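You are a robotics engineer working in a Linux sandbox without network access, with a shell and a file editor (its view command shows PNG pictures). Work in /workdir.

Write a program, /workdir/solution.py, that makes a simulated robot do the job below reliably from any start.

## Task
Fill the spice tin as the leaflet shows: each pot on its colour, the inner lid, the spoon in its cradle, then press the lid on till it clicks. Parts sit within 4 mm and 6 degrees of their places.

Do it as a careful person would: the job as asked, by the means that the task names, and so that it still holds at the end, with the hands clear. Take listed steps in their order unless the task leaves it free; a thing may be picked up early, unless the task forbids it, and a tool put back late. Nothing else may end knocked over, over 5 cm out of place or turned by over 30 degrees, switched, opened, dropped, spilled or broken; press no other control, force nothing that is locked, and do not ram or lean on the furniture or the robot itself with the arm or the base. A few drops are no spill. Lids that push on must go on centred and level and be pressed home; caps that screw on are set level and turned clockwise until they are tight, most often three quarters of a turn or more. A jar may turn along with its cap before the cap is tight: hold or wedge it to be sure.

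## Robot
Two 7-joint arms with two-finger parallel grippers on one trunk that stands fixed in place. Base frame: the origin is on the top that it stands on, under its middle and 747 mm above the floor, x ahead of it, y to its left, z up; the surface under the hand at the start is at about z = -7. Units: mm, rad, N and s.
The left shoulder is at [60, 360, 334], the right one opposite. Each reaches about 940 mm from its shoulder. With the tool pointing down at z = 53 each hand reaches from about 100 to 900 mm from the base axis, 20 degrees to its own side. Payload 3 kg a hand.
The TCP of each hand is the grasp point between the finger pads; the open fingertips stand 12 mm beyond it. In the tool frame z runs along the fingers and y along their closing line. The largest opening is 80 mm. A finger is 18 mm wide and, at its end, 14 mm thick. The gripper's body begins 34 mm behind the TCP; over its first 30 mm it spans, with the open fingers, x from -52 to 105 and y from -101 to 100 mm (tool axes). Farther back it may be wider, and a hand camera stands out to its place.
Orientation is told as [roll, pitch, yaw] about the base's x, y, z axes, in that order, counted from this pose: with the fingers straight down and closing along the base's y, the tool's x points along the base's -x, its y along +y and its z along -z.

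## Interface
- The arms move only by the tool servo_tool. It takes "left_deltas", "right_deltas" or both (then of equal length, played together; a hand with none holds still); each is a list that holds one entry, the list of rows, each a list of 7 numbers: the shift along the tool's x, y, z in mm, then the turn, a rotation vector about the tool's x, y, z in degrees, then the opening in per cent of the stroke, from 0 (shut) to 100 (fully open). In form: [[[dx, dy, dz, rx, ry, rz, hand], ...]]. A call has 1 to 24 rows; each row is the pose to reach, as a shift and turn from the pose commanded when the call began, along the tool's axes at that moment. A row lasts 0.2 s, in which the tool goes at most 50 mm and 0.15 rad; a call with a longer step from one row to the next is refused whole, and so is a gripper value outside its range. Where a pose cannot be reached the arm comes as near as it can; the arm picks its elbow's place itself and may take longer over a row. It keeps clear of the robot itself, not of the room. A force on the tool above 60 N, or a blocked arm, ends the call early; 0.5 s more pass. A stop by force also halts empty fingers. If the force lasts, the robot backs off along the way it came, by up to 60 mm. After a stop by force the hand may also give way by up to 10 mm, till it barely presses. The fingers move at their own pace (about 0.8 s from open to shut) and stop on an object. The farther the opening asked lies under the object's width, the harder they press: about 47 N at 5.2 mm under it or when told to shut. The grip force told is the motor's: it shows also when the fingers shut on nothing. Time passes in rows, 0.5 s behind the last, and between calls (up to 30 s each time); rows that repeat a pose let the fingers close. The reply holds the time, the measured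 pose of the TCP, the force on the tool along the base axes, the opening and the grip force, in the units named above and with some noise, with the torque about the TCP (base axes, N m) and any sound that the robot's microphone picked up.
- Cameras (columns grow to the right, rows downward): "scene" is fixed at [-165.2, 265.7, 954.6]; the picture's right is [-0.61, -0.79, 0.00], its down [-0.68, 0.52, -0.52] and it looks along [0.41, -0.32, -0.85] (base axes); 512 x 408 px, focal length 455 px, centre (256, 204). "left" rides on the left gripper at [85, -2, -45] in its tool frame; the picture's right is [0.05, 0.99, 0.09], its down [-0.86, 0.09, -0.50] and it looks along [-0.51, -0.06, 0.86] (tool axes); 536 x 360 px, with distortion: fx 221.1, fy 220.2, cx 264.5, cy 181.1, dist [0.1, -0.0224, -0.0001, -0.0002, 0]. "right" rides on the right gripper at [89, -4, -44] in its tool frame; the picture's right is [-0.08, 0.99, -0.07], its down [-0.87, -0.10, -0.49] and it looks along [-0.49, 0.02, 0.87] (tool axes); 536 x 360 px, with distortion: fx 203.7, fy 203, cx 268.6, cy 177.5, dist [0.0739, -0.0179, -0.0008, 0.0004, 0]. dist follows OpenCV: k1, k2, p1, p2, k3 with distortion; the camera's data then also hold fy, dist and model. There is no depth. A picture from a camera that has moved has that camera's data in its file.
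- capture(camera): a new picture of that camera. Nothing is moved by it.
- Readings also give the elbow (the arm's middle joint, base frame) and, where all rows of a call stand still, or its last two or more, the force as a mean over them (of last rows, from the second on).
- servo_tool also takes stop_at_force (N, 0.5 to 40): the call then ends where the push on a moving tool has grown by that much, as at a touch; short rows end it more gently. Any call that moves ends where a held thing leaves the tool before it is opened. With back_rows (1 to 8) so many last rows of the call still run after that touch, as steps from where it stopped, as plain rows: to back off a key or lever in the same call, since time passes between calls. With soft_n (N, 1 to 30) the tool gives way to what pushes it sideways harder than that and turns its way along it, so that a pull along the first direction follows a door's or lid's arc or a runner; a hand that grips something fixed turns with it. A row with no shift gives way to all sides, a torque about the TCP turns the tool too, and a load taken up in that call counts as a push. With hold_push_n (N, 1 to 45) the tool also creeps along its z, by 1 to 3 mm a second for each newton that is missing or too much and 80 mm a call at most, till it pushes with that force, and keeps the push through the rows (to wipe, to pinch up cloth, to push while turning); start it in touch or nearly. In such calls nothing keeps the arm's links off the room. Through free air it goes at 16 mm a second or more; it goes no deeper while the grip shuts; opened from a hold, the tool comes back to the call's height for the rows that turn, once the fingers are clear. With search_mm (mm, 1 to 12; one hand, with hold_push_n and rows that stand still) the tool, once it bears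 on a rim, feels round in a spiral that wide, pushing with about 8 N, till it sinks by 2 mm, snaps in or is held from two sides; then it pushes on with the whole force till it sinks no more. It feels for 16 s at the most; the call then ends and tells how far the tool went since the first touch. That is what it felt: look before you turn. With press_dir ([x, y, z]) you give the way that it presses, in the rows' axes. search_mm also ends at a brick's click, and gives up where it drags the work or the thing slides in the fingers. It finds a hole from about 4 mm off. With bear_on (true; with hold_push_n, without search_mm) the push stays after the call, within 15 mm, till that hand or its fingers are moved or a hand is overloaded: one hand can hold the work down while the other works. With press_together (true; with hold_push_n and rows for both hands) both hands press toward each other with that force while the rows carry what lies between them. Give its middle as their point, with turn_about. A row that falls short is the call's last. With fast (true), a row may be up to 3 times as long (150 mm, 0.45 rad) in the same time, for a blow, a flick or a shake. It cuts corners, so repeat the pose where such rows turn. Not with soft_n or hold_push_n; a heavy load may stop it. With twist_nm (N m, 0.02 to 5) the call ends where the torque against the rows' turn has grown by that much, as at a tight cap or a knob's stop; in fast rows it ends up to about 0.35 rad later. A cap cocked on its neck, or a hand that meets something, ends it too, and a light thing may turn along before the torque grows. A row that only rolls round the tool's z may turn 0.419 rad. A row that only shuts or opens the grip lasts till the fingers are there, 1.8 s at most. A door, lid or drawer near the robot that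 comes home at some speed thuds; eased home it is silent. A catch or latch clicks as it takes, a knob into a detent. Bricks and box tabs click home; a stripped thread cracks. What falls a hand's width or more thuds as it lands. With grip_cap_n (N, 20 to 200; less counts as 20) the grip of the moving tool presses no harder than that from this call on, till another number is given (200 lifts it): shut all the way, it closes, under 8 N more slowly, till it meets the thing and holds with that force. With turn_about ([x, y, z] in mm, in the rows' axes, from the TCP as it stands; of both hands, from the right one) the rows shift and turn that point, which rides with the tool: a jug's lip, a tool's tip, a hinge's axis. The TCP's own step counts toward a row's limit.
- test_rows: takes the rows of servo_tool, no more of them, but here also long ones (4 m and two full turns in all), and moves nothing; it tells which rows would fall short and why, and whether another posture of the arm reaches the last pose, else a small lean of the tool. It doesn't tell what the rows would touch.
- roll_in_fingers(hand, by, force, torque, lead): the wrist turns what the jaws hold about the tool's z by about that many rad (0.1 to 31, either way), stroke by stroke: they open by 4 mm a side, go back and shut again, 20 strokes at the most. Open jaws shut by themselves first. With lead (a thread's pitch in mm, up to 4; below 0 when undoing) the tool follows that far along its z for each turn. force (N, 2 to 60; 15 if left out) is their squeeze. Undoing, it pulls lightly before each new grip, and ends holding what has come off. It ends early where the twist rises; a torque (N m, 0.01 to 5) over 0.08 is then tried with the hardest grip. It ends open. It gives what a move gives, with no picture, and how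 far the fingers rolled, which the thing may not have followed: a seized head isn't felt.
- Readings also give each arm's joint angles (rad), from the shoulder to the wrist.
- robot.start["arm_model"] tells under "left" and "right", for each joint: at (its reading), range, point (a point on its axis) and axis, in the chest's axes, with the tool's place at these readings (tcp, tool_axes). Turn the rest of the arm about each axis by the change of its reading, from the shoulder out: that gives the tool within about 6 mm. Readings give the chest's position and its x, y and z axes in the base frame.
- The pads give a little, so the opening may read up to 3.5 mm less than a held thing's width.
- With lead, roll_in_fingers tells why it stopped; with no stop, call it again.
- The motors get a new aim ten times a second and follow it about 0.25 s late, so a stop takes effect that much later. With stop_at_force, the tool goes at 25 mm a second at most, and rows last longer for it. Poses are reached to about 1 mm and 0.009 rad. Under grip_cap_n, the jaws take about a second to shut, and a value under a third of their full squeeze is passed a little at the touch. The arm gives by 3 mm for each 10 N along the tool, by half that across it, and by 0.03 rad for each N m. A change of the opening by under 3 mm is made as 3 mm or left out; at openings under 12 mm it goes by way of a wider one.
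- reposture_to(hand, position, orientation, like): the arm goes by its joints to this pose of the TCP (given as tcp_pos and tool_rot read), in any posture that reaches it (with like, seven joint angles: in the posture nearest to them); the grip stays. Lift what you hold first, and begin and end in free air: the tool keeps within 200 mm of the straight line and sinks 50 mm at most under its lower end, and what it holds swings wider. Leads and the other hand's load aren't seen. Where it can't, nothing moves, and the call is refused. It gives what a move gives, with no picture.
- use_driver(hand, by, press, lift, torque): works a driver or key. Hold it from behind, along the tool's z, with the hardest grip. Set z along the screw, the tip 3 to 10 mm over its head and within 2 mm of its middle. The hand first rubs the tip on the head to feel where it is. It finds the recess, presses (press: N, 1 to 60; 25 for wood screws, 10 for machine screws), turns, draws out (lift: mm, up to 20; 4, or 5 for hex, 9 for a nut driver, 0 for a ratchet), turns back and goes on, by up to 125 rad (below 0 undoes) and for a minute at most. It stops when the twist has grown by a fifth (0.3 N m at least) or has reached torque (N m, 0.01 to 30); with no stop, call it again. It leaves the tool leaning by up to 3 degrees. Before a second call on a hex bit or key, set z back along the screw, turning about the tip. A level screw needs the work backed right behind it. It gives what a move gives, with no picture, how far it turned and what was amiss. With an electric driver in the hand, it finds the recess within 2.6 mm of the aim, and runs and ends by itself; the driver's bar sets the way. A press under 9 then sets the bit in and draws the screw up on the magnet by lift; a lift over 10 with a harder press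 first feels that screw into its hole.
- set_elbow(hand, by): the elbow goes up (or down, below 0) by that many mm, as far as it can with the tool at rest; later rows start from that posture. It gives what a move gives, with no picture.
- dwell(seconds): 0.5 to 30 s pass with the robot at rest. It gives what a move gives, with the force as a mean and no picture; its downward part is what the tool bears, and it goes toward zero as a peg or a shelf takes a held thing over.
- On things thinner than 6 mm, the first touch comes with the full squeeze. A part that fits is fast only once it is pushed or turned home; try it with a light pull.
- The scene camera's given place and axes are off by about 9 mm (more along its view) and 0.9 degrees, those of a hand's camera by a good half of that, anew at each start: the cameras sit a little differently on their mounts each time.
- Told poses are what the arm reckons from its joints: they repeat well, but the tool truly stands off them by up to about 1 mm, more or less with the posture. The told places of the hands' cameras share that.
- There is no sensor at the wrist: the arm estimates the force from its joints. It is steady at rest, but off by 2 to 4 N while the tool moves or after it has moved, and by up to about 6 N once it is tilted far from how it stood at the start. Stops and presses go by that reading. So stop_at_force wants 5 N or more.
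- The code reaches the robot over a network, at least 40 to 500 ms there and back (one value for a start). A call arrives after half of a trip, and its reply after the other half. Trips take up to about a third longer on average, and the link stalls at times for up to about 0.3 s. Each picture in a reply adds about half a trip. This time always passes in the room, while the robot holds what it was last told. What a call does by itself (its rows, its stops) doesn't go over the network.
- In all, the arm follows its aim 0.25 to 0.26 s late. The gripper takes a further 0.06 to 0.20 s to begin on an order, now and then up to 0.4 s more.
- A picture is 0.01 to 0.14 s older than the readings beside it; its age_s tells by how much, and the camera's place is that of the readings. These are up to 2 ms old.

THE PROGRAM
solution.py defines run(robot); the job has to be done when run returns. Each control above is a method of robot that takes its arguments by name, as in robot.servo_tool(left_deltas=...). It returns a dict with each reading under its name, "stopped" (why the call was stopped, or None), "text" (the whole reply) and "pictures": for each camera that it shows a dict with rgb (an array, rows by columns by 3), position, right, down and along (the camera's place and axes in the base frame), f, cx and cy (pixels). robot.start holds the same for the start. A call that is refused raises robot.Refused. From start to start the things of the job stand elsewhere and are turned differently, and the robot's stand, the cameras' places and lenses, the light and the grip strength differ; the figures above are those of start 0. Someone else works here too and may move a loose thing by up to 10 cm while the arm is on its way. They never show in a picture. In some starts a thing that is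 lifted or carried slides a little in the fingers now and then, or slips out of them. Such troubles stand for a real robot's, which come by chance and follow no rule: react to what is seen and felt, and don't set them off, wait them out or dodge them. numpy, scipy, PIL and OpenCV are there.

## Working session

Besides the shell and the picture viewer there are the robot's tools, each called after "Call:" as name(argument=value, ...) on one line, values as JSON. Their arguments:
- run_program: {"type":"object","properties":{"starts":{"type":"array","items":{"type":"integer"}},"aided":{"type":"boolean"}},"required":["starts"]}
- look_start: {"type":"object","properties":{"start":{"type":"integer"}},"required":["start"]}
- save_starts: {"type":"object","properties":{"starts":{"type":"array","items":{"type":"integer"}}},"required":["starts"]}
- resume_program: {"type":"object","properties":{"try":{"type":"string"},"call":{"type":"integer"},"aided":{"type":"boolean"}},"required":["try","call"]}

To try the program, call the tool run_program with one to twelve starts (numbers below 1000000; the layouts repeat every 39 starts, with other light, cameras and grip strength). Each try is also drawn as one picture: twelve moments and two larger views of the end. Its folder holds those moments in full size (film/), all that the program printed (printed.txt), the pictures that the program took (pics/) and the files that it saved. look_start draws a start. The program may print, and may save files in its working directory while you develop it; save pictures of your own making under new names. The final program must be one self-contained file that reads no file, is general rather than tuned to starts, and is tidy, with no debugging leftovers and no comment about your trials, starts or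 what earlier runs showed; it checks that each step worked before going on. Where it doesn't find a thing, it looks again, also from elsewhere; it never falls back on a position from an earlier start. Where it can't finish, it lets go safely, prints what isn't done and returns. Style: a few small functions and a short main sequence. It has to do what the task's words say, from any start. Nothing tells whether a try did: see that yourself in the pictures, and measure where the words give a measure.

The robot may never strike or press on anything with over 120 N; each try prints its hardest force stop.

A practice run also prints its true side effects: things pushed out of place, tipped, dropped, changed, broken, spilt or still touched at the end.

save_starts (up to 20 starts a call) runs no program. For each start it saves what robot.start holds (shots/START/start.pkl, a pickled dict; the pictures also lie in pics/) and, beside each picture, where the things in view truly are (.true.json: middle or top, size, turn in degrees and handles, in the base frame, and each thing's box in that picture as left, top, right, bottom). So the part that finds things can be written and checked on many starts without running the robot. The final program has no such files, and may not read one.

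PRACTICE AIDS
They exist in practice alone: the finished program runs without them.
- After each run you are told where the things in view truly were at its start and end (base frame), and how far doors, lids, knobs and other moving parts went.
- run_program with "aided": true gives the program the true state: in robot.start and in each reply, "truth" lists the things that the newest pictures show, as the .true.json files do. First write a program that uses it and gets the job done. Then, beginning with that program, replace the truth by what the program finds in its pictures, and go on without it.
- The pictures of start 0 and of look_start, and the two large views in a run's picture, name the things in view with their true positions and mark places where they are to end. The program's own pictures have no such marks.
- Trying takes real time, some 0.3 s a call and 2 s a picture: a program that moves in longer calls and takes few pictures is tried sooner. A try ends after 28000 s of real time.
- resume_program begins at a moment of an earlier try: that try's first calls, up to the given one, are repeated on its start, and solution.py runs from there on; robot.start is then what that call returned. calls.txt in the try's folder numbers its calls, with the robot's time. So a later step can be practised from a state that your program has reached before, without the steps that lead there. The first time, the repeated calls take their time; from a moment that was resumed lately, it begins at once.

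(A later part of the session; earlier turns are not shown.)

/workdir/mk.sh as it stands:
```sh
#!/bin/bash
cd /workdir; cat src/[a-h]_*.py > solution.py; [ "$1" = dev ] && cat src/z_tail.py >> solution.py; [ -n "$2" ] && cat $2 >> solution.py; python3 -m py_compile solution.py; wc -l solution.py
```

View /workdir/tmp/sheet_034.png

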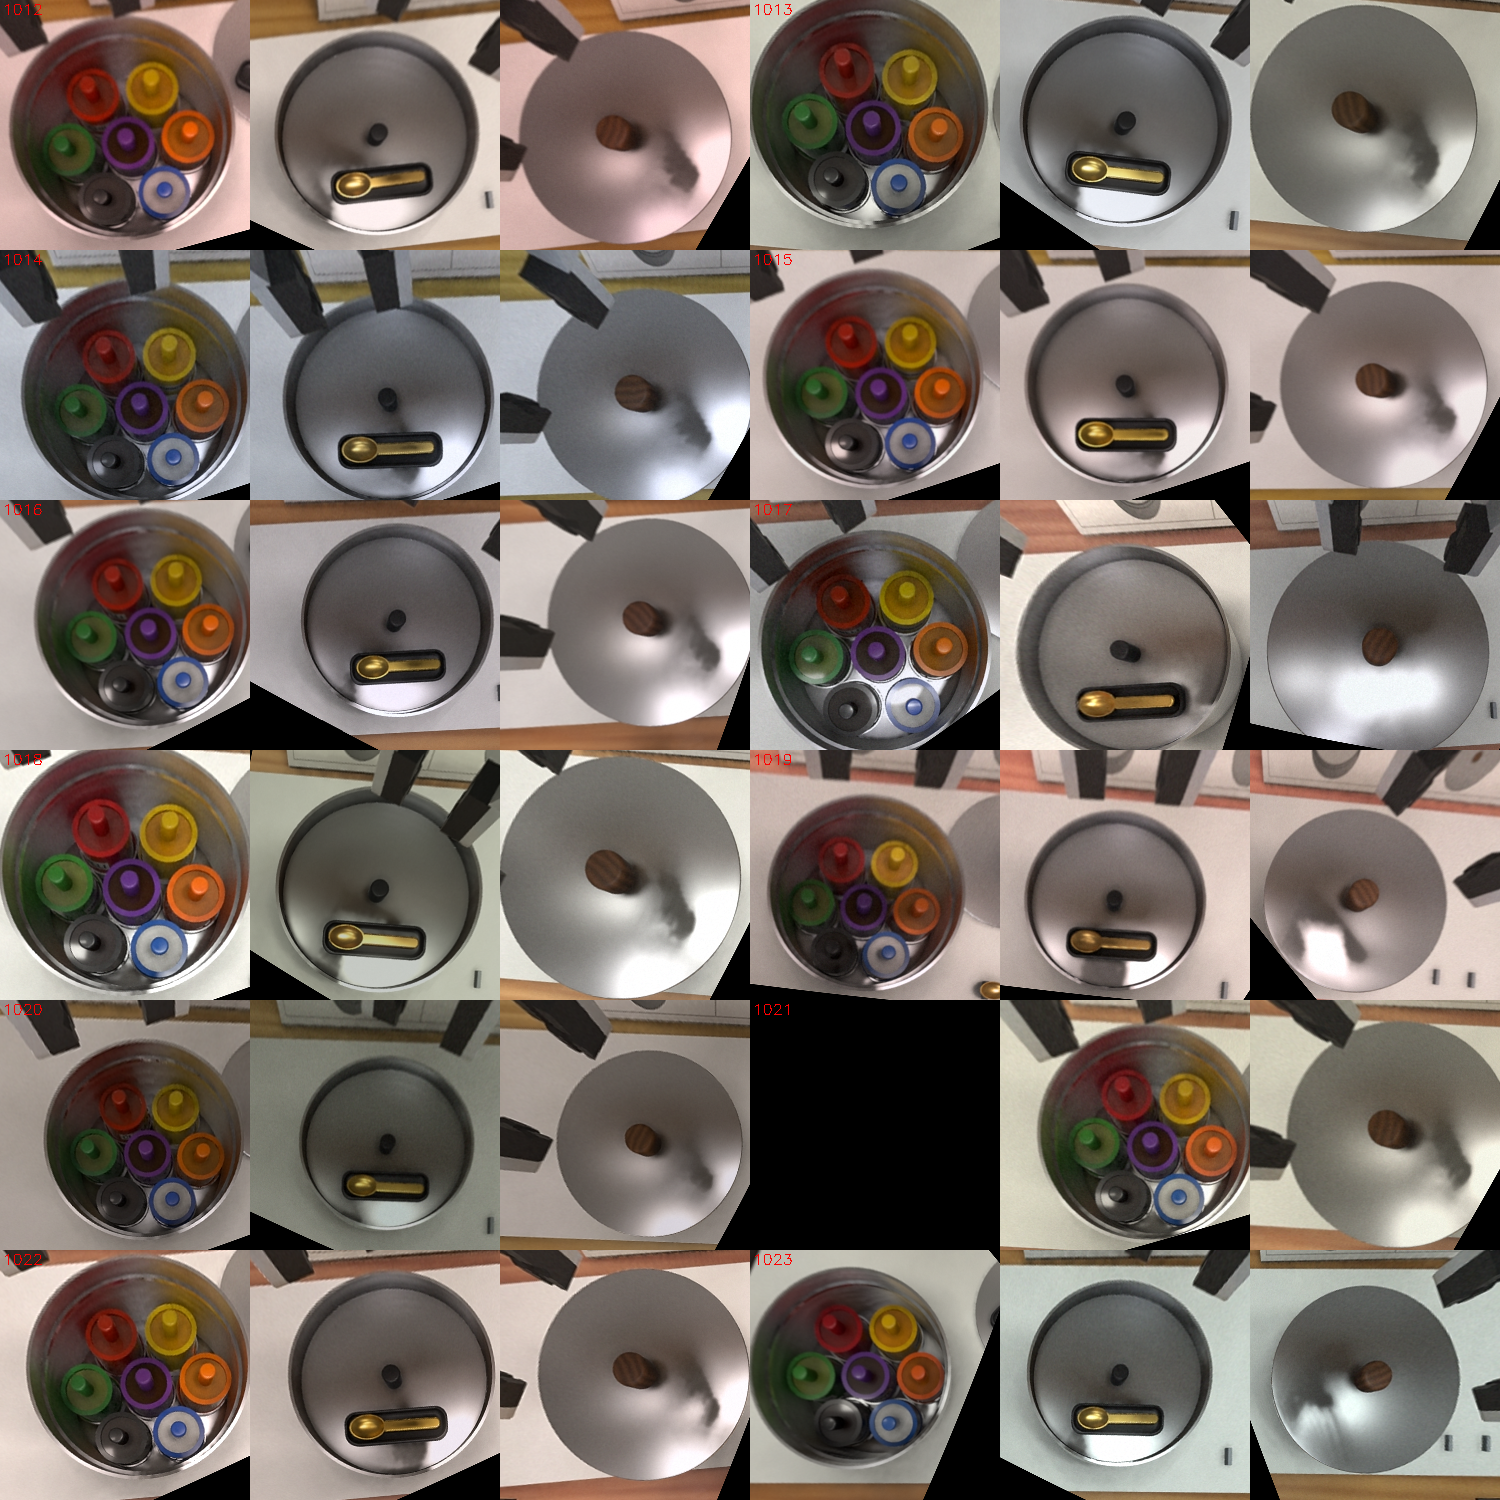

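Call:
run_program(starts=[1024,1025,1026,1027,1028,1029,1030,1031,1032,1033,1034,1035])

```text
start 1024: the program ran to its end; ended at 511 s after 401 calls; force stops 0; side effects: none; picture: runs/035_start1024/film.png
truly, at the start (base frame, mm): yellow spice pot middle [291.0, 227.0, 32.0], turned -88.0 degrees; red spice pot middle [358.0, 259.0, 32.0], turned 57.0 degrees; green spice pot middle [439.0, 204.0, 32.0], turned 20.0 degrees; black spice pot middle [312.0, 403.0, 21.0], turned -113.0 degrees; blue spice pot middle [226.0, 145.0, 32.0], turned -96.0 degrees; orange spice pot middle [500.0, 77.0, 32.0], turned -169.0 degrees; purple spice pot middle [230.0, 258.0, 32.0], turned 139.0 degrees; flat inner lid middle [418.0, -204.0, 16.0], turned -10.0 degrees; brass spice spoon middle [260.0, -200.0, 17.0], turned 95.0 degrees; spice tin lid middle [276.0, -429.0, 28.0], turned 66.0 degrees; leaflet middle [648.0, -61.0, 128.0], turned -89.0 degrees; white prep board middle [361.0, -69.0, 4.0], turned -89.0 degrees; steel spice tin middle [331.0, 9.0, 43.0], turned -89.0 degrees
truly, at the end (base frame, mm): spice tin lid middle [331.0, 8.0, 91.0], turned 66.0 degrees; steel spice tin middle [331.0, 8.0, 43.0], turned -89.0 degrees; white prep board middle [361.0, -69.0, 4.0], turned -89.0 degrees; green t-shirt middle [440.0, -732.0, -2.0], its own corners (two of the hem, then the upper outer ends) [[294.0, -940.0, -3.0], [595.0, -934.0, -2.0], [668.0, -626.0, -2.0], [208.0, -636.0, -2.0]], the middle of its top edge [437.0, -552.0, -3.0], 100% lying open; leaflet middle [648.0, -61.0, 128.0], turned -89.0 degrees
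Mishap with the purple pot: the way to the purple pot has changed.
Mishap with the orange pot: the right arm stopped: stopped in row 1 (right hand): the held thing left the tool; the commanded pose is now the measured one.
Done: the tin is filled and its lid has clicked home.

start 1025: the program ran to its end; ended at 721 s after 417 calls; force stops 1, the hardest at 60 N; side effects: none; picture: runs/035_start1025/film.png
truly, at the start (base frame, mm): yellow spice pot middle [486.0, 67.0, 36.0], turned 33.0 degrees; red spice pot middle [501.0, -73.0, 36.0], turned 39.0 degrees; green spice pot middle [334.0, 300.0, 24.0], turned 64.0 degrees; black spice pot middle [279.0, 161.0, 36.0], turned 60.0 degrees; blue spice pot middle [331.0, 203.0, 36.0], turned 148.0 degrees; orange spice pot middle [277.0, 59.0, 36.0], turned -116.0 degrees; purple spice pot middle [446.0, 273.0, 24.0], turned -90.0 degrees; flat inner lid middle [415.0, -306.0, 19.0], turned 6.0 degrees; brass spice spoon middle [224.0, -286.0, 20.0], turned -93.0 degrees; spice tin lid middle [229.0, -564.0, 29.0], turned 159.0 degrees; leaflet middle [628.0, -167.0, 131.0], turned -93.0 degrees
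truly, at the end (base frame, mm): flat inner lid middle [317.0, -92.0, 78.0], turned -94.0 degrees; brass spice spoon middle [271.0, -88.0, 79.0], turned -95.0 degrees; spice tin lid middle [317.0, -91.0, 95.0], turned -139.0 degrees; steel spice tin middle [317.0, -91.0, 46.0], turned -93.0 degrees; white prep board middle [342.0, -168.0, 7.0], turned -93.0 degrees; leaflet middle [628.0, -167.0, 131.0], turned -93.0 degrees; wooden tasting tray middle [595.0, 842.0, 8.0], turned -144.0 degrees
Mishap with the green pot: the left arm stopped: stopped in row 9 (left hand): the force on the tool passed its limit at 60 N (the readings are from after the stop); the commanded pose is now the measured one.
Done: the tin is filled and its lid has clicked home.

start 1026: the program ran to its end; ended at 707 s after 539 calls; force stops 0; side effects: none; picture: runs/035_start1026/film.png
truly, at the start (base frame, mm): yellow spice pot middle [454.0, 321.0, 28.0], turned -175.0 degrees; red spice pot middle [350.0, 130.0, 33.0], turned 126.0 degrees; green spice pot middle [274.0, 146.0, 33.0], turned -3.0 degrees; black spice pot middle [296.0, 338.0, 21.0], turned -99.0 degrees; blue spice pot middle [378.0, 355.0, 21.0], turned -108.0 degrees; orange spice pot middle [229.0, 214.0, 33.0], turned 74.0 degrees; purple spice pot middle [453.0, 170.0, 33.0], turned 135.0 degrees; flat inner lid middle [441.0, -230.0, 15.0], turned 97.0 degrees; brass spice spoon middle [256.0, -236.0, 16.0], turned -89.0 degrees; spice tin lid middle [311.0, -421.0, 28.0], turned 30.0 degrees; leaflet middle [650.0, -101.0, 126.0], turned -88.0 degrees; steel spice tin middle [331.0, -38.0, 44.0], turned -89.0 degrees; white prep board middle [361.0, -112.0, 3.0], turned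 -89.0 degrees
truly, at the end (base frame, mm): spice tin lid middle [331.0, -37.0, 95.0], turned 22.0 degrees; steel spice tin middle [331.0, -37.0, 44.0], turned -89.0 degrees; white prep board middle [361.0, -112.0, 3.0], turned -89.0 degrees; green t-shirt middle [441.0, -776.0, -4.0], its own corners (two of the hem, then the upper outer ends) [[295.0, -984.0, -5.0], [596.0, -977.0, -4.0], [669.0, -670.0, -3.0], [208.0, -680.0, -3.0]], the middle of its top edge [437.0, -596.0, -5.0], 100% lying open; leaflet middle [650.0, -101.0, 126.0], turned -88.0 degrees
Mishap with the red pot: the way to the red pot has changed.
Mishap with the orange pot: the right arm stopped: stopped in row 4 (right hand): the held thing left the tool; the commanded pose is now the measured one.
Mishap with the black pot: the right arm stopped: stopped in row 5 (right hand): the held thing left the tool; the commanded pose is now the measured one.
Mishap with the black pot: the right arm stopped: stopped in row 5 (right hand): the held thing left the tool; the commanded pose is now the measured one.
Mishap with the black pot: the right arm stopped: stopped in row 5 (right hand): the held thing left the tool; the commanded pose is now the measured one.
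Mishap with the spoon: the left arm stopped: stopped in row 4 (left hand): the held thing left the tool; the commanded pose is now the measured one.
Done: the tin is filled and its lid has clicked home.

start 1027: the program ran to its end; ended at 568 s after 366 calls; force stops 0; side effects: none; picture: runs/035_start1027/film.png
truly, at the start (base frame, mm): yellow spice pot middle [376.0, 242.0, 36.0], turned 151.0 degrees; red spice pot middle [230.0, 138.0, 36.0], turned 71.0 degrees; green spice pot middle [463.0, -39.0, 36.0], turned -90.0 degrees; black spice pot middle [492.0, 49.0, 36.0], turned -144.0 degrees; blue spice pot middle [498.0, 155.0, 36.0], turned -81.0 degrees; purple spice pot middle [461.0, 255.0, 36.0], turned -179.0 degrees; flat inner lid middle [398.0, -290.0, 18.0], turned -109.0 degrees; brass spice spoon middle [237.0, -285.0, 20.0], turned -91.0 degrees; spice tin lid middle [287.0, -569.0, 32.0], turned 113.0 degrees; leaflet middle [637.0, -162.0, 130.0], turned -91.0 degrees; white prep board middle [352.0, -158.0, 6.0], turned -91.0 degrees; steel spice tin middle [324.0, -78.0, 47.0], turned -91.0 degrees
truly, at the end (base frame, mm): yellow spice pot middle [381.0, -113.0, 40.0], turned 159.0 degrees; red spice pot middle [382.0, -46.0, 40.0], turned -4.0 degrees; green spice pot middle [325.0, -12.0, 40.0], turned -38.0 degrees; black spice pot middle [267.0, -44.0, 40.0], turned -21.0 degrees; purple spice pot middle [324.0, -79.0, 40.0], turned 177.0 degrees; flat inner lid middle [323.0, -77.0, 81.0], turned -91.0 degrees; brass spice spoon middle [272.0, -77.0, 82.0], turned -90.0 degrees; spice tin lid middle [324.0, -78.0, 98.0], turned 156.0 degrees; steel spice tin middle [324.0, -78.0, 47.0],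 turned -91.0 degrees; white prep board middle [352.0, -158.0, 6.0], turned -91.0 degrees; white spoon middle [562.0, 769.0, 8.0], turned -78.0 degrees; wooden tasting tray middle [573.0, 779.0, 8.0], turned -93.0 degrees; leaflet middle [637.0, -162.0, 130.0], turned -91.0 degrees; blue ramekin middle [668.0, 854.0, 24.0], turned -91.0 degrees
Done: the tin is filled and its lid has clicked home.

start 1028: the program ran to its end; ended at 601 s after 446 calls; force stops 0; side effects: none; picture: runs/035_start1028/film.png
truly, at the start (base frame, mm): yellow spice pot middle [486.0, -8.0, 38.0], turned -170.0 degrees; red spice pot middle [120.0, 241.0, 31.0], turned 153.0 degrees; green spice pot middle [267.0, 302.0, 38.0], turned -72.0 degrees; black spice pot middle [383.0, 358.0, 26.0], turned 119.0 degrees; blue spice pot middle [414.0, 190.0, 38.0], turned -154.0 degrees; orange spice pot middle [159.0, 186.0, 38.0], turned -90.0 degrees; purple spice pot middle [419.0, 272.0, 38.0], turned 92.0 degrees; flat inner lid middle [437.0, -258.0, 20.0], turned 10.0 degrees; brass spice spoon middle [261.0, -250.0, 22.0], turned -83.0 degrees; spice tin lid middle [326.0, -469.0, 33.0], turned -32.0 degrees; leaflet middle [644.0, -80.0, 132.0], turned -84.0 degrees
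truly, at the end (base frame, mm): flat inner lid middle [318.0, -38.0, 80.0], turned -84.0 degrees; brass spice spoon middle [270.0, -43.0, 81.0], turned -83.0 degrees; spice tin lid middle [319.0, -39.0, 97.0], turned -20.0 degrees; steel spice tin middle [319.0, -39.0, 48.0], turned -83.0 degrees; white prep board middle [358.0, -112.0, 9.0], turned -83.0 degrees; white spoon middle [422.0, 848.0, 9.0], turned -69.0 degrees; wooden tasting tray middle [431.0, 858.0, 9.0], turned -84.0 degrees; blue ramekin middle [506.0, 904.0, 24.0], turned -84.0 degrees; leaflet middle [644.0, -80.0, 132.0], turned -84.0 degrees
Mishap with the green pot: the right arm stopped: stopped in row 11 (right hand): the held thing left the tool; the commanded pose is now the measured one.
Mishap with the black pot: the right arm stopped: stopped in row 14 (right hand): the held thing left the tool; the commanded pose is now the measured one.
Done: the tin is filled and its lid has clicked home.

start 1029: the program ran to its end; ended at 442 s after 296 calls; force stops 0; side effects: none; picture: runs/035_start1029/film.png
truly, at the start (base frame, mm): yellow spice pot middle [314.0, 683.0, 30.0], turned -58.0 degrees; red spice pot middle [454.0, 524.0, 36.0], turned -167.0 degrees; green spice pot middle [443.0, 378.0, 36.0], turned 171.0 degrees; black spice pot middle [400.0, 716.0, 25.0], turned 39.0 degrees; blue spice pot middle [269.0, 466.0, 36.0], turned 22.0 degrees; orange spice pot middle [229.0, 600.0, 36.0], turned -87.0 degrees; purple spice pot middle [335.0, 490.0, 36.0], turned -173.0 degrees; flat inner lid middle [430.0, 138.0, 19.0], turned -171.0 degrees; brass spice spoon middle [227.0, 121.0, 20.0], turned -88.0 degrees; spice tin lid middle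 [211.0, -103.0, 29.0], turned -44.0 degrees; leaflet middle [620.0, 240.0, 131.0], turned -87.0 degrees; white prep board middle [335.0, 246.0, 7.0], turned -88.0 degrees
truly, at the end (base frame, mm): yellow spice pot middle [360.0, 289.0, 40.0], turned -54.0 degrees; red spice pot middle [357.0, 353.0, 40.0], turned -153.0 degrees; green spice pot middle [300.0, 384.0, 40.0], turned 122.0 degrees; black spice pot middle [400.0, 716.0, 25.0], turned 39.0 degrees; blue spice pot middle [248.0, 285.0, 40.0], turned -1.0 degrees; orange spice pot middle [305.0, 254.0, 40.0], turned 175.0 degrees; purple spice pot middle [303.0, 319.0, 40.0], turned 165.0 degrees; flat inner lid middle [430.0, 138.0, 19.0], turned -171.0 degrees; brass spice spoon middle [227.0, 121.0, 20.0], turned -88.0 degrees; spice tin lid middle [211.0, -103.0, 29.0], turned -44.0 degrees
Mishap with the red pot: the left arm stopped: stopped in row 5 (left hand): the held thing left the tool; the commanded pose is now the measured one.
Mishap with the black pot: the black pot is out of reach.
Mishap with the black pot: the right arm finds no way.
Mishap with the black pot: the right arm finds no way.
Mishap with the black pot: the right arm finds no way.
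Mishap with the black pot: the right arm finds no way.
Mishap with the black pot: the right arm finds no way.
Mishap with the black pot: the right arm finds no way.
Mishap with the black pot: the right arm finds no way.
Mishap with the black pot: the right arm finds no way.
Mishap with the black pot: the right arm finds no way.
Stopped: the black pot is not in place (the right arm finds no way). Not put in: black pot, inner lid, spoon, lid.

start 1030: the program ran to its end; ended at 507 s after 375 calls; force stops 0; side effects: none; picture: runs/035_start1030/film.png
truly, at the start (base frame, mm): yellow spice pot middle [270.0, 260.0, 31.0], turned 3.0 degrees; red spice pot middle [481.0, -54.0, 31.0], turned 109.0 degrees; black spice pot middle [422.0, 338.0, 19.0], turned -161.0 degrees; blue spice pot middle [473.0, 241.0, 31.0], turned 21.0 degrees; orange spice pot middle [324.0, 190.0, 31.0], turned 141.0 degrees; purple spice pot middle [381.0, 106.0, 31.0], turned -60.0 degrees; flat inner lid middle [458.0, -246.0, 14.0], turned 63.0 degrees; brass spice spoon middle [255.0, -282.0, 16.0], turned 99.0 degrees; spice tin lid middle [295.0, -543.0, 25.0], turned -44.0 degrees; leaflet middle [643.0, -175.0, 127.0], turned -85.0 degrees; white prep board middle [358.0, -135.0, 3.0], turned -86.0 degrees; steel spice tin middle [324.0, -58.0, 40.0], turned -86.0 degrees
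truly, at the end (base frame, mm): flat inner lid middle [325.0, -58.0, 71.0], turned -87.0 degrees; brass spice spoon middle [280.0, -60.0, 71.0], turned -87.0 degrees; spice tin lid middle [324.0, -58.0, 86.0], turned 17.0 degrees; steel spice tin middle [324.0, -58.0, 40.0], turned -86.0 degrees; white prep board middle [359.0, -135.0, 3.0], turned -86.0 degrees; white spoon middle [479.0, 840.0, 4.0], turned -74.0 degrees; wooden tasting tray middle [489.0, 850.0, 5.0], turned -89.0 degrees; leaflet middle [643.0, -175.0, 127.0], turned -85.0 degrees
Done: the tin is filled and its lid has clicked home.

start 1031: the program ran to its end; ended at 511 s after 366 calls; force stops 0; side effects: none; picture: runs/035_start1031/film.png
truly, at the start (base frame, mm): yellow spice pot middle [462.0, 321.0, 21.0], turned -79.0 degrees; red spice pot middle [251.0, 79.0, 33.0], turned -76.0 degrees; green spice pot middle [453.0, 46.0, 33.0], turned 87.0 degrees; black spice pot middle [345.0, 150.0, 33.0], turned -139.0 degrees; blue spice pot middle [456.0, 132.0, 33.0], turned 136.0 degrees; orange spice pot middle [392.0, 198.0, 33.0], turned 178.0 degrees; purple spice pot middle [221.0, 266.0, 33.0], turned 14.0 degrees; brass spice spoon middle [235.0, -268.0, 19.0], turned -92.0 degrees; spice tin lid middle [283.0, -502.0, 29.0], turned 86.0 degrees; leaflet middle [627.0, -181.0, 129.0], turned -92.0 degrees; steel spice tin middle [323.0, -66.0, 43.0], turned -92.0 degrees; white prep board middle [349.0, -145.0, 6.0], turned -92.0 degrees
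truly, at the end (base frame, mm): red spice pot middle [376.0, -38.0, 37.0], turned -98.0 degrees; green spice pot middle [326.0, -6.0, 37.0], turned 89.0 degrees; black spice pot middle [274.0, -34.0, 37.0], turned -136.0 degrees; orange spice pot middle [321.0, -125.0, 37.0], turned -176.0 degrees; flat inner lid middle [324.0, -67.0, 73.0], turned -93.0 degrees; brass spice spoon middle [279.0, -64.0, 74.0], turned -92.0 degrees; spice tin lid middle [323.0, -66.0, 89.0], turned 140.0 degrees; steel spice tin middle [323.0, -66.0, 43.0], turned -92.0 degrees; white prep board middle [349.0, -145.0, 6.0], turned -92.0 degrees; wooden tasting tray middle [591.0, 793.0, 7.0], turned -88.0 degrees; white spoon middle [581.0, 783.0, 7.0], turned -73.0 degrees; leaflet middle [627.0, -181.0, 129.0], turned -92.0 degrees; blue ramekin middle [687.0, 858.0, 23.0], turned -92.0 degrees
Done: the tin is filled and its lid has clicked home.

start 1032: the program ran to its end; ended at 468 s after 367 calls; force stops 0; side effects: none; picture: runs/035_start1032/film.png
truly, at the start (base frame, mm): yellow spice pot middle [497.0, -72.0, 34.0], turned 9.0 degrees; red spice pot middle [510.0, 213.0, 34.0], turned 68.0 degrees; green spice pot middle [238.0, 220.0, 34.0], turned 115.0 degrees; black spice pot middle [402.0, 310.0, 22.0], turned 122.0 degrees; blue spice pot middle [320.0, 64.0, 34.0], turned 127.0 degrees; orange spice pot middle [190.0, 80.0, 28.0], turned 44.0 degrees; purple spice pot middle [470.0, 133.0, 34.0], turned -8.0 degrees; flat inner lid middle [423.0, -283.0, 17.0], turned 84.0 degrees; brass spice spoon middle [243.0, -263.0, 19.0], turned -94.0 degrees; spice tin lid middle [262.0, -559.0, 27.0], turned 38.0 degrees; leaflet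 middle [644.0, -172.0, 128.0], turned -94.0 degrees; white prep board middle [360.0, -151.0, 5.0], turned -94.0 degrees; steel spice tin middle [337.0, -74.0, 44.0], turned -94.0 degrees
truly, at the end (base frame, mm): yellow spice pot middle [389.0, -110.0, 38.0], turned 19.0 degrees; red spice pot middle [393.0, -47.0, 38.0], turned -52.0 degrees; orange spice pot middle [333.0, -137.0, 38.0], turned -8.0 degrees; purple spice pot middle [336.0, -75.0, 38.0], turned -6.0 degrees; flat inner lid middle [337.0, -75.0, 76.0], turned -95.0 degrees; brass spice spoon middle [290.0, -71.0, 77.0], turned -94.0 degrees; spice tin lid middle [337.0, -74.0, 92.0], turned 107.0 degrees; steel spice tin middle [337.0, -74.0, 44.0], turned -94.0 degrees; white prep board middle [360.0, -151.0, 5.0], turned -94.0 degrees; wooden tasting tray middle [625.0, 775.0, 6.0], turned -99.0 degrees; white spoon middle [613.0, 766.0, 6.0], turned -84.0 degrees; leaflet middle [644.0, -172.0, 128.0], turned -94.0 degrees
Done: the tin is filled and its lid has clicked home.

start 1033: the program ran to its end; ended at 747 s after 486 calls; force stops 0; side effects: none; picture: runs/035_start1033/film.png
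truly, at the start (base frame, mm): yellow spice pot middle [338.0, 269.0, 26.0], turned -74.0 degrees; green spice pot middle [441.0, 183.0, 26.0], turned -104.0 degrees; black spice pot middle [445.0, 288.0, 26.0], turned 13.0 degrees; blue spice pot middle [339.0, 360.0, 15.0], turned -86.0 degrees; orange spice pot middle [476.0, 1.0, 26.0], turned 158.0 degrees; purple spice pot middle [265.0, 215.0, 26.0], turned -76.0 degrees; flat inner lid middle [407.0, -234.0, 10.0], turned 165.0 degrees; spice tin lid middle [256.0, -485.0, 20.0], turned -177.0 degrees; leaflet middle [640.0, -90.0, 123.0], turned -85.0 degrees
truly, at the end (base frame, mm): flat inner lid middle [319.0, -39.0, 66.0], turned -84.0 degrees; brass spice spoon middle [272.0, -44.0, 67.0], turned -84.0 degrees; spice tin lid middle [320.0, -40.0, 82.0], turned -111.0 degrees; steel spice tin middle [320.0, -40.0, 36.0], turned -85.0 degrees; white prep board middle [356.0, -115.0, -1.0], turned -85.0 degrees; white spoon middle [473.0, 863.0, 1.0], turned -70.0 degrees; wooden tasting tray middle [482.0, 875.0, 1.0], turned -85.0 degrees; leaflet middle [640.0, -90.0, 123.0], turned -85.0 degrees; blue ramekin middle [568.0, 925.0, 18.0], turned -85.0 degrees
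Mishap with the yellow pot: the left arm stopped: stopped in row 8 (left hand): the held thing left the tool; the commanded pose is now the measured one.
Mishap with the orange pot: the left arm stopped: stopped in row 4 (left hand): the held thing left the tool; the commanded pose is now the measured one.
Mishap with the blue pot: the left arm stopped: stopped in row 16 (left hand): the held thing left the tool; the commanded pose is now the measured one.
Mishap with the lid: the right arm stopped: stopped in row 4 (right hand): the held thing left the tool; the commanded pose is now the measured one.
Done: the tin is filled and its lid has clicked home.

start 1034: the program ran to its end; ended at 592 s after 392 calls; force stops 0; side effects: none; picture: runs/035_start1034/film.png
truly, at the start (base frame, mm): yellow spice pot middle [437.0, 286.0, 34.0], turned 31.0 degrees; red spice pot middle [153.0, 96.0, 29.0], turned 31.0 degrees; green spice pot middle [293.0, 197.0, 34.0], turned 43.0 degrees; black spice pot middle [297.0, 333.0, 23.0], turned 116.0 degrees; blue spice pot middle [449.0, 49.0, 34.0], turned -112.0 degrees; orange spice pot middle [311.0, 127.0, 34.0], turned 4.0 degrees; purple spice pot middle [214.0, 235.0, 34.0], turned -42.0 degrees; flat inner lid middle [421.0, -252.0, 17.0], turned 133.0 degrees; brass spice spoon middle [266.0, -254.0, 18.0], turned -83.0 degrees; spice tin lid middle [332.0, -542.0, 27.0], turned 168.0 degrees; leaflet middle [640.0, -86.0, 129.0], turned -83.0 degrees; white prep board middle [357.0, -120.0, 5.0], turned -83.0 degrees; steel spice tin middle [320.0, -48.0, 45.0], turned -83.0 degrees
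truly, at the end (base frame, mm): flat inner lid middle [320.0, -48.0, 77.0], turned -85.0 degrees; brass spice spoon middle [272.0, -52.0, 77.0], turned -84.0 degrees; spice tin lid middle [320.0, -48.0, 93.0], turned 178.0 degrees; steel spice tin middle [320.0, -48.0, 45.0], turned -83.0 degrees; white prep board middle [357.0, -120.0, 5.0], turned -83.0 degrees; white spoon middle [443.0, 861.0, 7.0], turned -68.0 degrees; leaflet middle [640.0, -86.0, 129.0], turned -83.0 degrees; wooden tasting tray middle [452.0, 873.0, 7.0], turned -83.0 degrees; blue ramekin middle [538.0, 927.0, 24.0], turned -83.0 degrees
Mishap with the red pot: the red pot has moved.
Done: the tin is filled and its lid has clicked home.

start 1035: the program ran to its end; ended at 555 s after 403 calls; force stops 0; side effects: none; picture: runs/035_start1035/film.png
truly, at the start (base frame, mm): yellow spice pot middle [448.0, 299.0, 23.0], turned 166.0 degrees; red spice pot middle [170.0, 116.0, 35.0], turned -34.0 degrees; green spice pot middle [205.0, 228.0, 35.0], turned -98.0 degrees; black spice pot middle [366.0, 296.0, 23.0], turned 155.0 degrees; blue spice pot middle [452.0, 108.0, 35.0], turned 157.0 degrees; orange spice pot middle [412.0, 193.0, 35.0], turned -85.0 degrees; purple spice pot middle [330.0, 69.0, 35.0], turned -138.0 degrees; flat inner lid middle [402.0, -291.0, 17.0], turned -157.0 degrees; brass spice spoon middle [217.0, -290.0, 19.0], turned -90.0 degrees; leaflet middle [613.0, -109.0, 129.0], turned -88.0 degrees; steel spice tin middle [299.0, -92.0, 46.0], turned -90.0 degrees; white prep board middle [327.0, -168.0, 5.0], turned -90.0 degrees
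truly, at the end (base frame, mm): flat inner lid middle [299.0, -92.0, 78.0], turned -91.0 degrees; brass spice spoon middle [251.0, -89.0, 79.0], turned -91.0 degrees; spice tin lid middle [299.0, -92.0, 96.0], turned -102.0 degrees; steel spice tin middle [299.0, -92.0, 46.0], turned -90.0 degrees; white prep board middle [327.0, -168.0, 5.0], turned -90.0 degrees; wooden tasting tray middle [547.0, 805.0, 6.0], turned -90.0 degrees; leaflet middle [613.0, -109.0, 129.0], turned -88.0 degrees
Done: the tin is filled and its lid has clicked home.
```

```bash
cd /workdir && cat > tmp/strip.py <<'EOF'
import sys,glob,os,cv2,numpy as np
run,a,b=sys.argv[1],int(sys.argv[2]),int(sys.argv[3])
n=lambda f:int(os.path.basename(f).split('_')[0])
F=[f for f in sorted(glob.glob('runs/%s/pics/*.png'%run),key=n) if a<=n(f)<=b]
I=[]
for f in F:
    im=cv2.resize(cv2.imread(f),(322,216),interpolation=cv2.INTER_AREA); cv2.putText(im,os.path.basename(f)[:5],(2,14),0,0.5,(0,0,255),1); I.append(im)
I+=[0*I[0]]*(-len(I)%5)
cv2.imwrite('tmp/strip.png',np.vstack([np.hstack(I[k:k+5]) for k in range(0,len(I),5)])); print(len(F))
EOF
python3 tmp/strip.py 034_start1017 378 515
```

```text
28
```

View /workdir/tmp/strip.png

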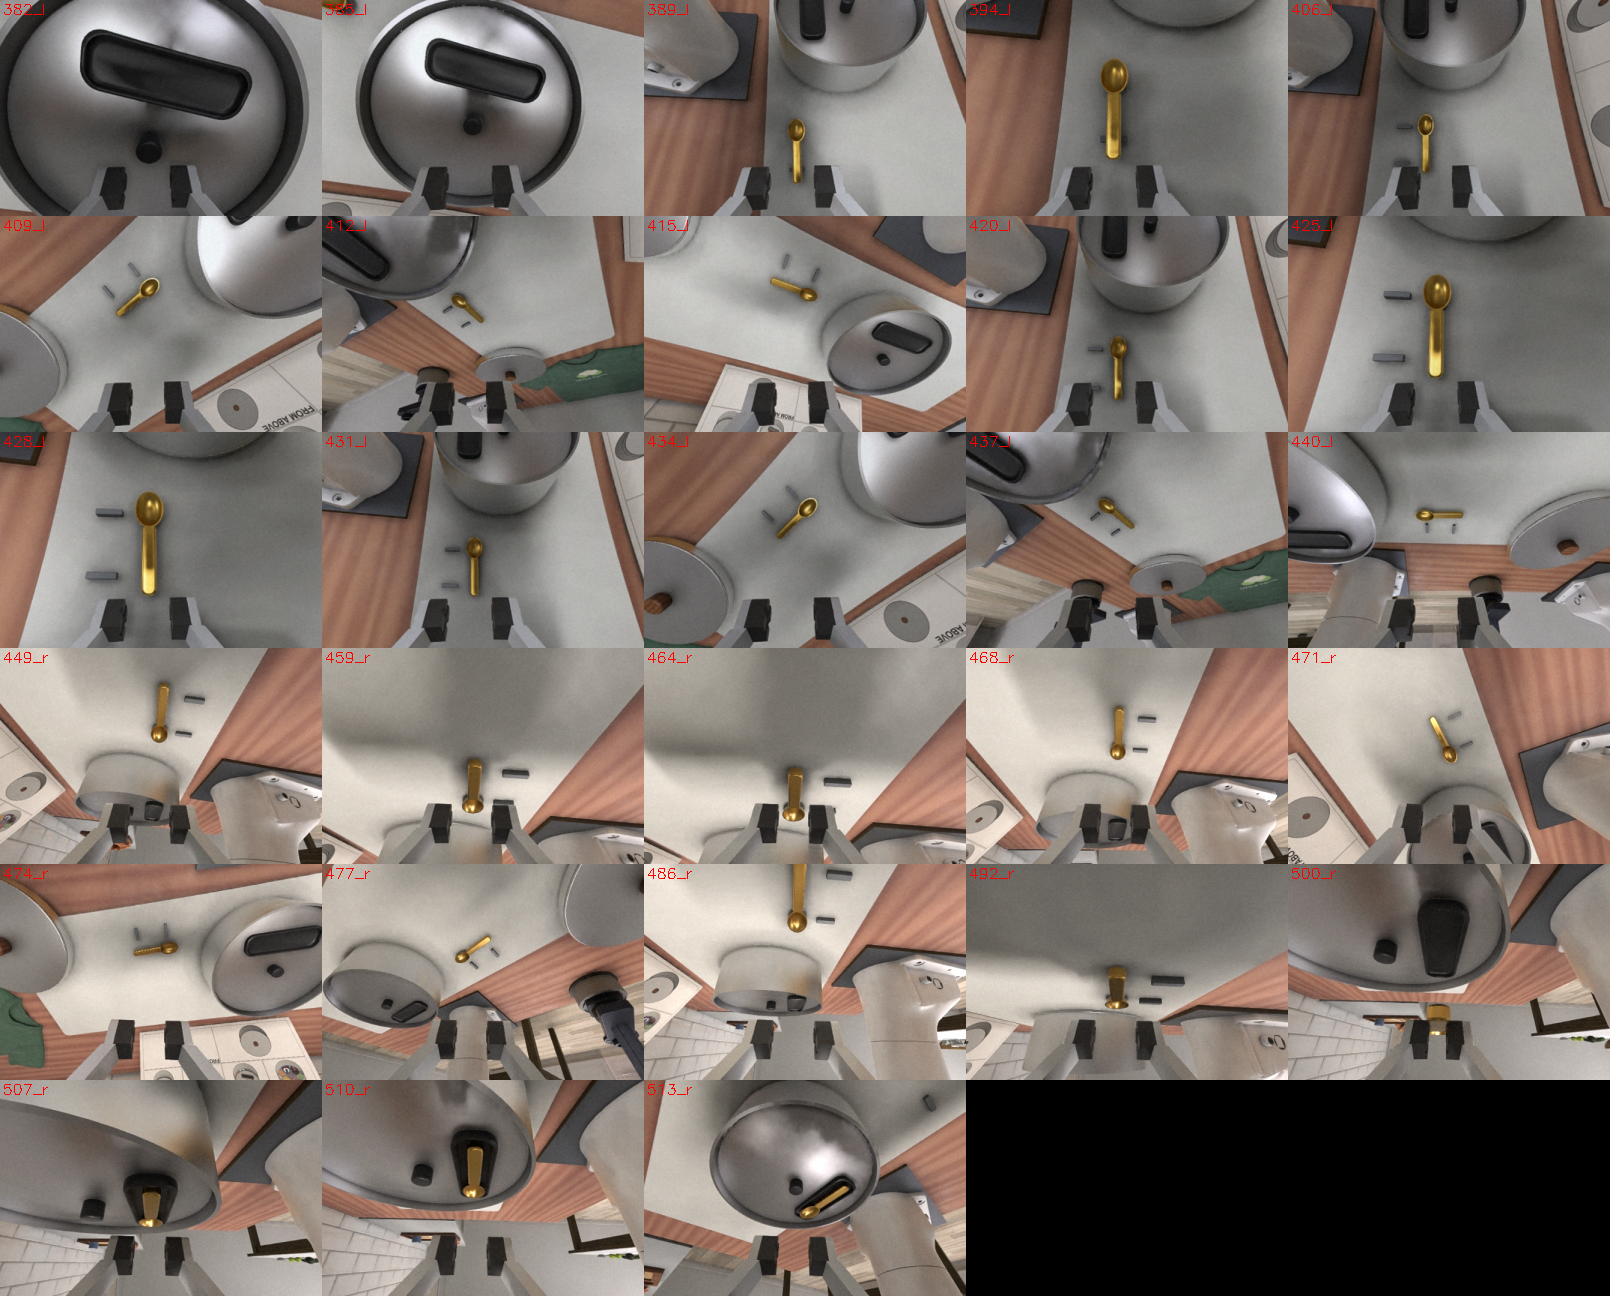

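```bash
cd /workdir && cp solution.py tmp/solution_035.py && python3 tmp/strip.py 035_start1029 240 400; sed -n 215,300p runs/035_start1029/calls.txt | awk '{printf "%s:%s:%s ", $1,$2,substr($4,1,4)}'
```

```text
27
215:321.2:capt 216:322.4:test 217:322.6:test 218:326.9:serv 219:327.1:capt 220:327.5:test 221:327.8:test 222:329.7:serv 223:332.9:serv 224:333.1:capt 225:336.0:serv 226:337.7:serv 227:338.8:serv 228:339.0:test 229:340.6:serv 230:340.8:test 231:344.9:serv 232:345.1:capt 233:349.0:serv 234:350.7:serv 235:352.7:serv 236:354.3:serv 237:355.4:serv 238:355.6:capt 239:355.9:test 240:357.2:serv 241:357.4:capt 242:359.5:serv 243:359.7:capt 244:360.0:test 245:361.1:serv 246:361.3:test 247:363.2:serv 248:363.5:capt 249:363.8:test 250:365.7:serv 251:365.9:capt 252:366.2:test 253:369.3:serv 254:369.5:capt 255:369.9:test 256:374.2:serv 257:374.4:capt 258:374.7:test 259:377.8:serv 260:378.0:capt 261:378.3:test 262:381.5:serv 263:381.7:capt 264:382.0:test 265:382.9:serv 266:384.4:repo 267:387.1:repo 268:387.3:test 269:389.3:serv 270:389.5:capt 271:389.9:test 272:392.5:serv 273:392.7:capt 274:393.1:test 275:396.9:serv 276:397.1:capt 277:428.4:serv 278:428.6:capt 279:429.8:serv 280:430.0:capt 281:431.3:serv 282:431.5:capt 283:432.7:serv 284:432.9:capt 285:434.2:serv 286:434.4:capt 287:435.6:serv 288:435.9:capt 289:437.1:serv 290:437.3:capt 291:438.5:serv 292:438.7:capt 293:440.0:serv 294:440.2:capt 295:441.4:serv 296:441.6:capt 
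```

View /workdir/tmp/strip.png

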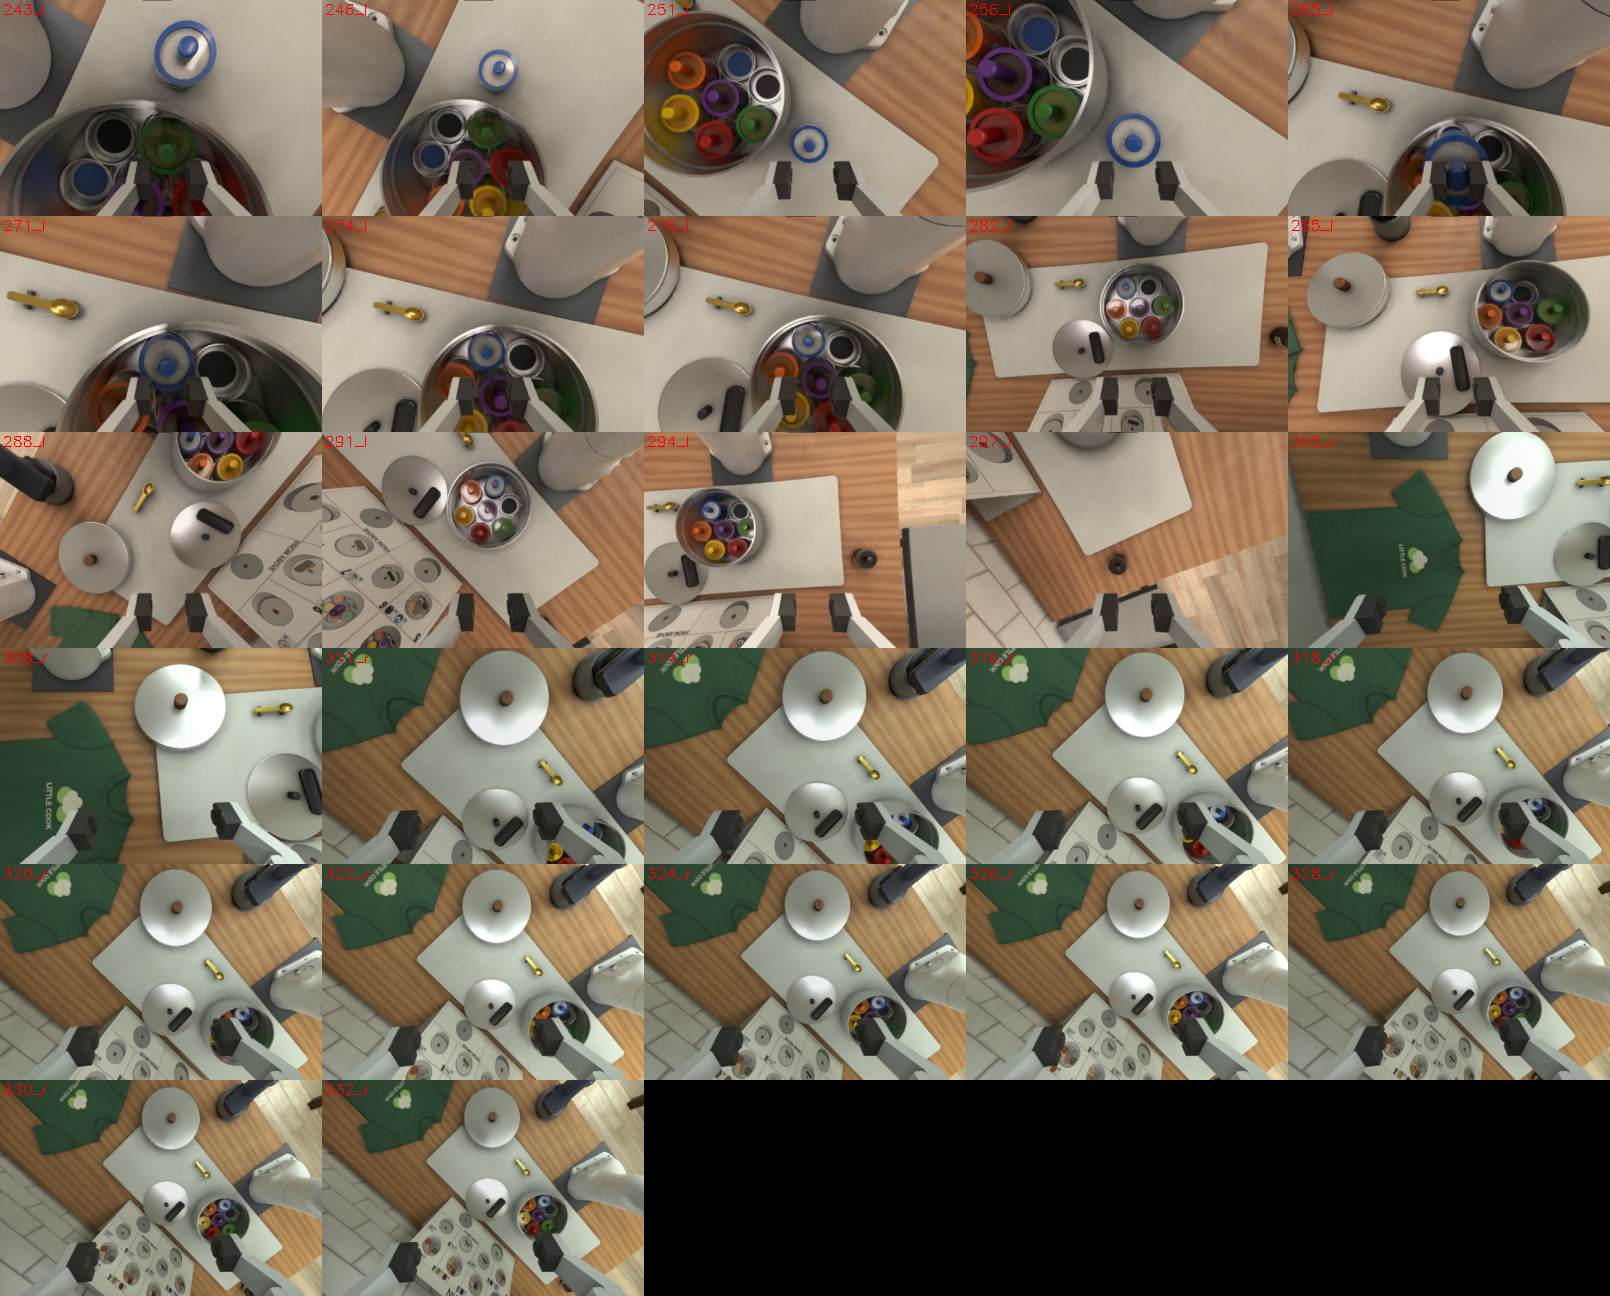

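```bash
cd /workdir && ./mk.sh dev
```

```text
1378 solution.py
```

Call:
run_program(starts=[1029,1025], aided=true)

```text
start 1029: the program ran to its end; ended at 406 s after 269 calls; force stops 0; side effects: none; picture: runs/036_start1029/film.png
truly, at the start (base frame, mm): yellow spice pot middle [314.0, 683.0, 30.0], turned -58.0 degrees; red spice pot middle [454.0, 524.0, 36.0], turned -167.0 degrees; green spice pot middle [443.0, 378.0, 36.0], turned 171.0 degrees; black spice pot middle [400.0, 716.0, 25.0], turned 39.0 degrees; blue spice pot middle [269.0, 466.0, 36.0], turned 22.0 degrees; orange spice pot middle [229.0, 600.0, 36.0], turned -87.0 degrees; purple spice pot middle [335.0, 490.0, 36.0], turned -173.0 degrees; flat inner lid middle [430.0, 138.0, 19.0], turned -171.0 degrees; brass spice spoon middle [227.0, 121.0, 20.0], turned -88.0 degrees; spice tin lid middle [211.0, -103.0, 29.0], turned -44.0 degrees; leaflet middle [620.0, 240.0, 131.0], turned -87.0 degrees; white prep board middle [335.0, 246.0, 7.0], turned -88.0 degrees
truly, at the end (base frame, mm): yellow spice pot middle [360.0, 289.0, 40.0], turned -44.0 degrees; red spice pot middle [356.0, 354.0, 40.0], turned -148.0 degrees; green spice pot middle [300.0, 383.0, 40.0], turned 122.0 degrees; black spice pot middle [400.0, 716.0, 25.0], turned 39.0 degrees; blue spice pot middle [248.0, 284.0, 40.0], turned -13.0 degrees; orange spice pot middle [305.0, 254.0, 40.0], turned 177.0 degrees; purple spice pot middle [302.0, 319.0, 40.0], turned 161.0 degrees; flat inner lid middle [430.0, 138.0, 19.0], turned -171.0 degrees; brass spice spoon middle [227.0, 121.0, 20.0], turned -88.0 degrees; spice tin lid middle [211.0, -103.0, 29.0], turned -44.0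 degrees
Mishap with the black pot: the black pot is out of reach.
Mishap with the black pot: the right arm finds no way.
Mishap with the black pot: the right arm finds no way.
Mishap with the black pot: the right arm finds no way.
Mishap with the black pot: the right arm finds no way.
Mishap with the black pot: the right arm finds no way.
Mishap with the black pot: the right arm finds no way.
Mishap with the black pot: the right arm finds no way.
Mishap with the black pot: the right arm finds no way.
Mishap with the black pot: the right arm finds no way.
Stopped: the black pot is not in place (the right arm finds no way). Not put in: black pot, inner lid, spoon, lid.

start 1025: the program ran to its end; ended at 713 s after 412 calls; force stops 0; side effects: none; picture: runs/036_start1025/film.png
truly, at the start (base frame, mm): yellow spice pot middle [486.0, 67.0, 36.0], turned 33.0 degrees; red spice pot middle [501.0, -73.0, 36.0], turned 39.0 degrees; green spice pot middle [334.0, 300.0, 24.0], turned 64.0 degrees; black spice pot middle [279.0, 161.0, 36.0], turned 60.0 degrees; blue spice pot middle [331.0, 203.0, 36.0], turned 148.0 degrees; orange spice pot middle [277.0, 59.0, 36.0], turned -116.0 degrees; purple spice pot middle [446.0, 273.0, 24.0], turned -90.0 degrees; flat inner lid middle [415.0, -306.0, 19.0], turned 6.0 degrees; brass spice spoon middle [224.0, -286.0, 20.0], turned -93.0 degrees; spice tin lid middle [229.0, -564.0, 29.0], turned 159.0 degrees; leaflet middle [628.0, -167.0, 131.0], turned -93.0 degrees
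truly, at the end (base frame, mm): flat inner lid middle [318.0, -91.0, 78.0], turned -94.0 degrees; brass spice spoon middle [270.0, -88.0, 79.0], turned -93.0 degrees; spice tin lid middle [316.0, -91.0, 95.0], turned -151.0 degrees; steel spice tin middle [316.0, -91.0, 46.0], turned -93.0 degrees; white prep board middle [342.0, -168.0, 7.0], turned -93.0 degrees; leaflet middle [628.0, -167.0, 131.0], turned -93.0 degrees; wooden tasting tray middle [595.0, 842.0, 8.0], turned -144.0 degrees
Done: the tin is filled and its lid has clicked home.
```

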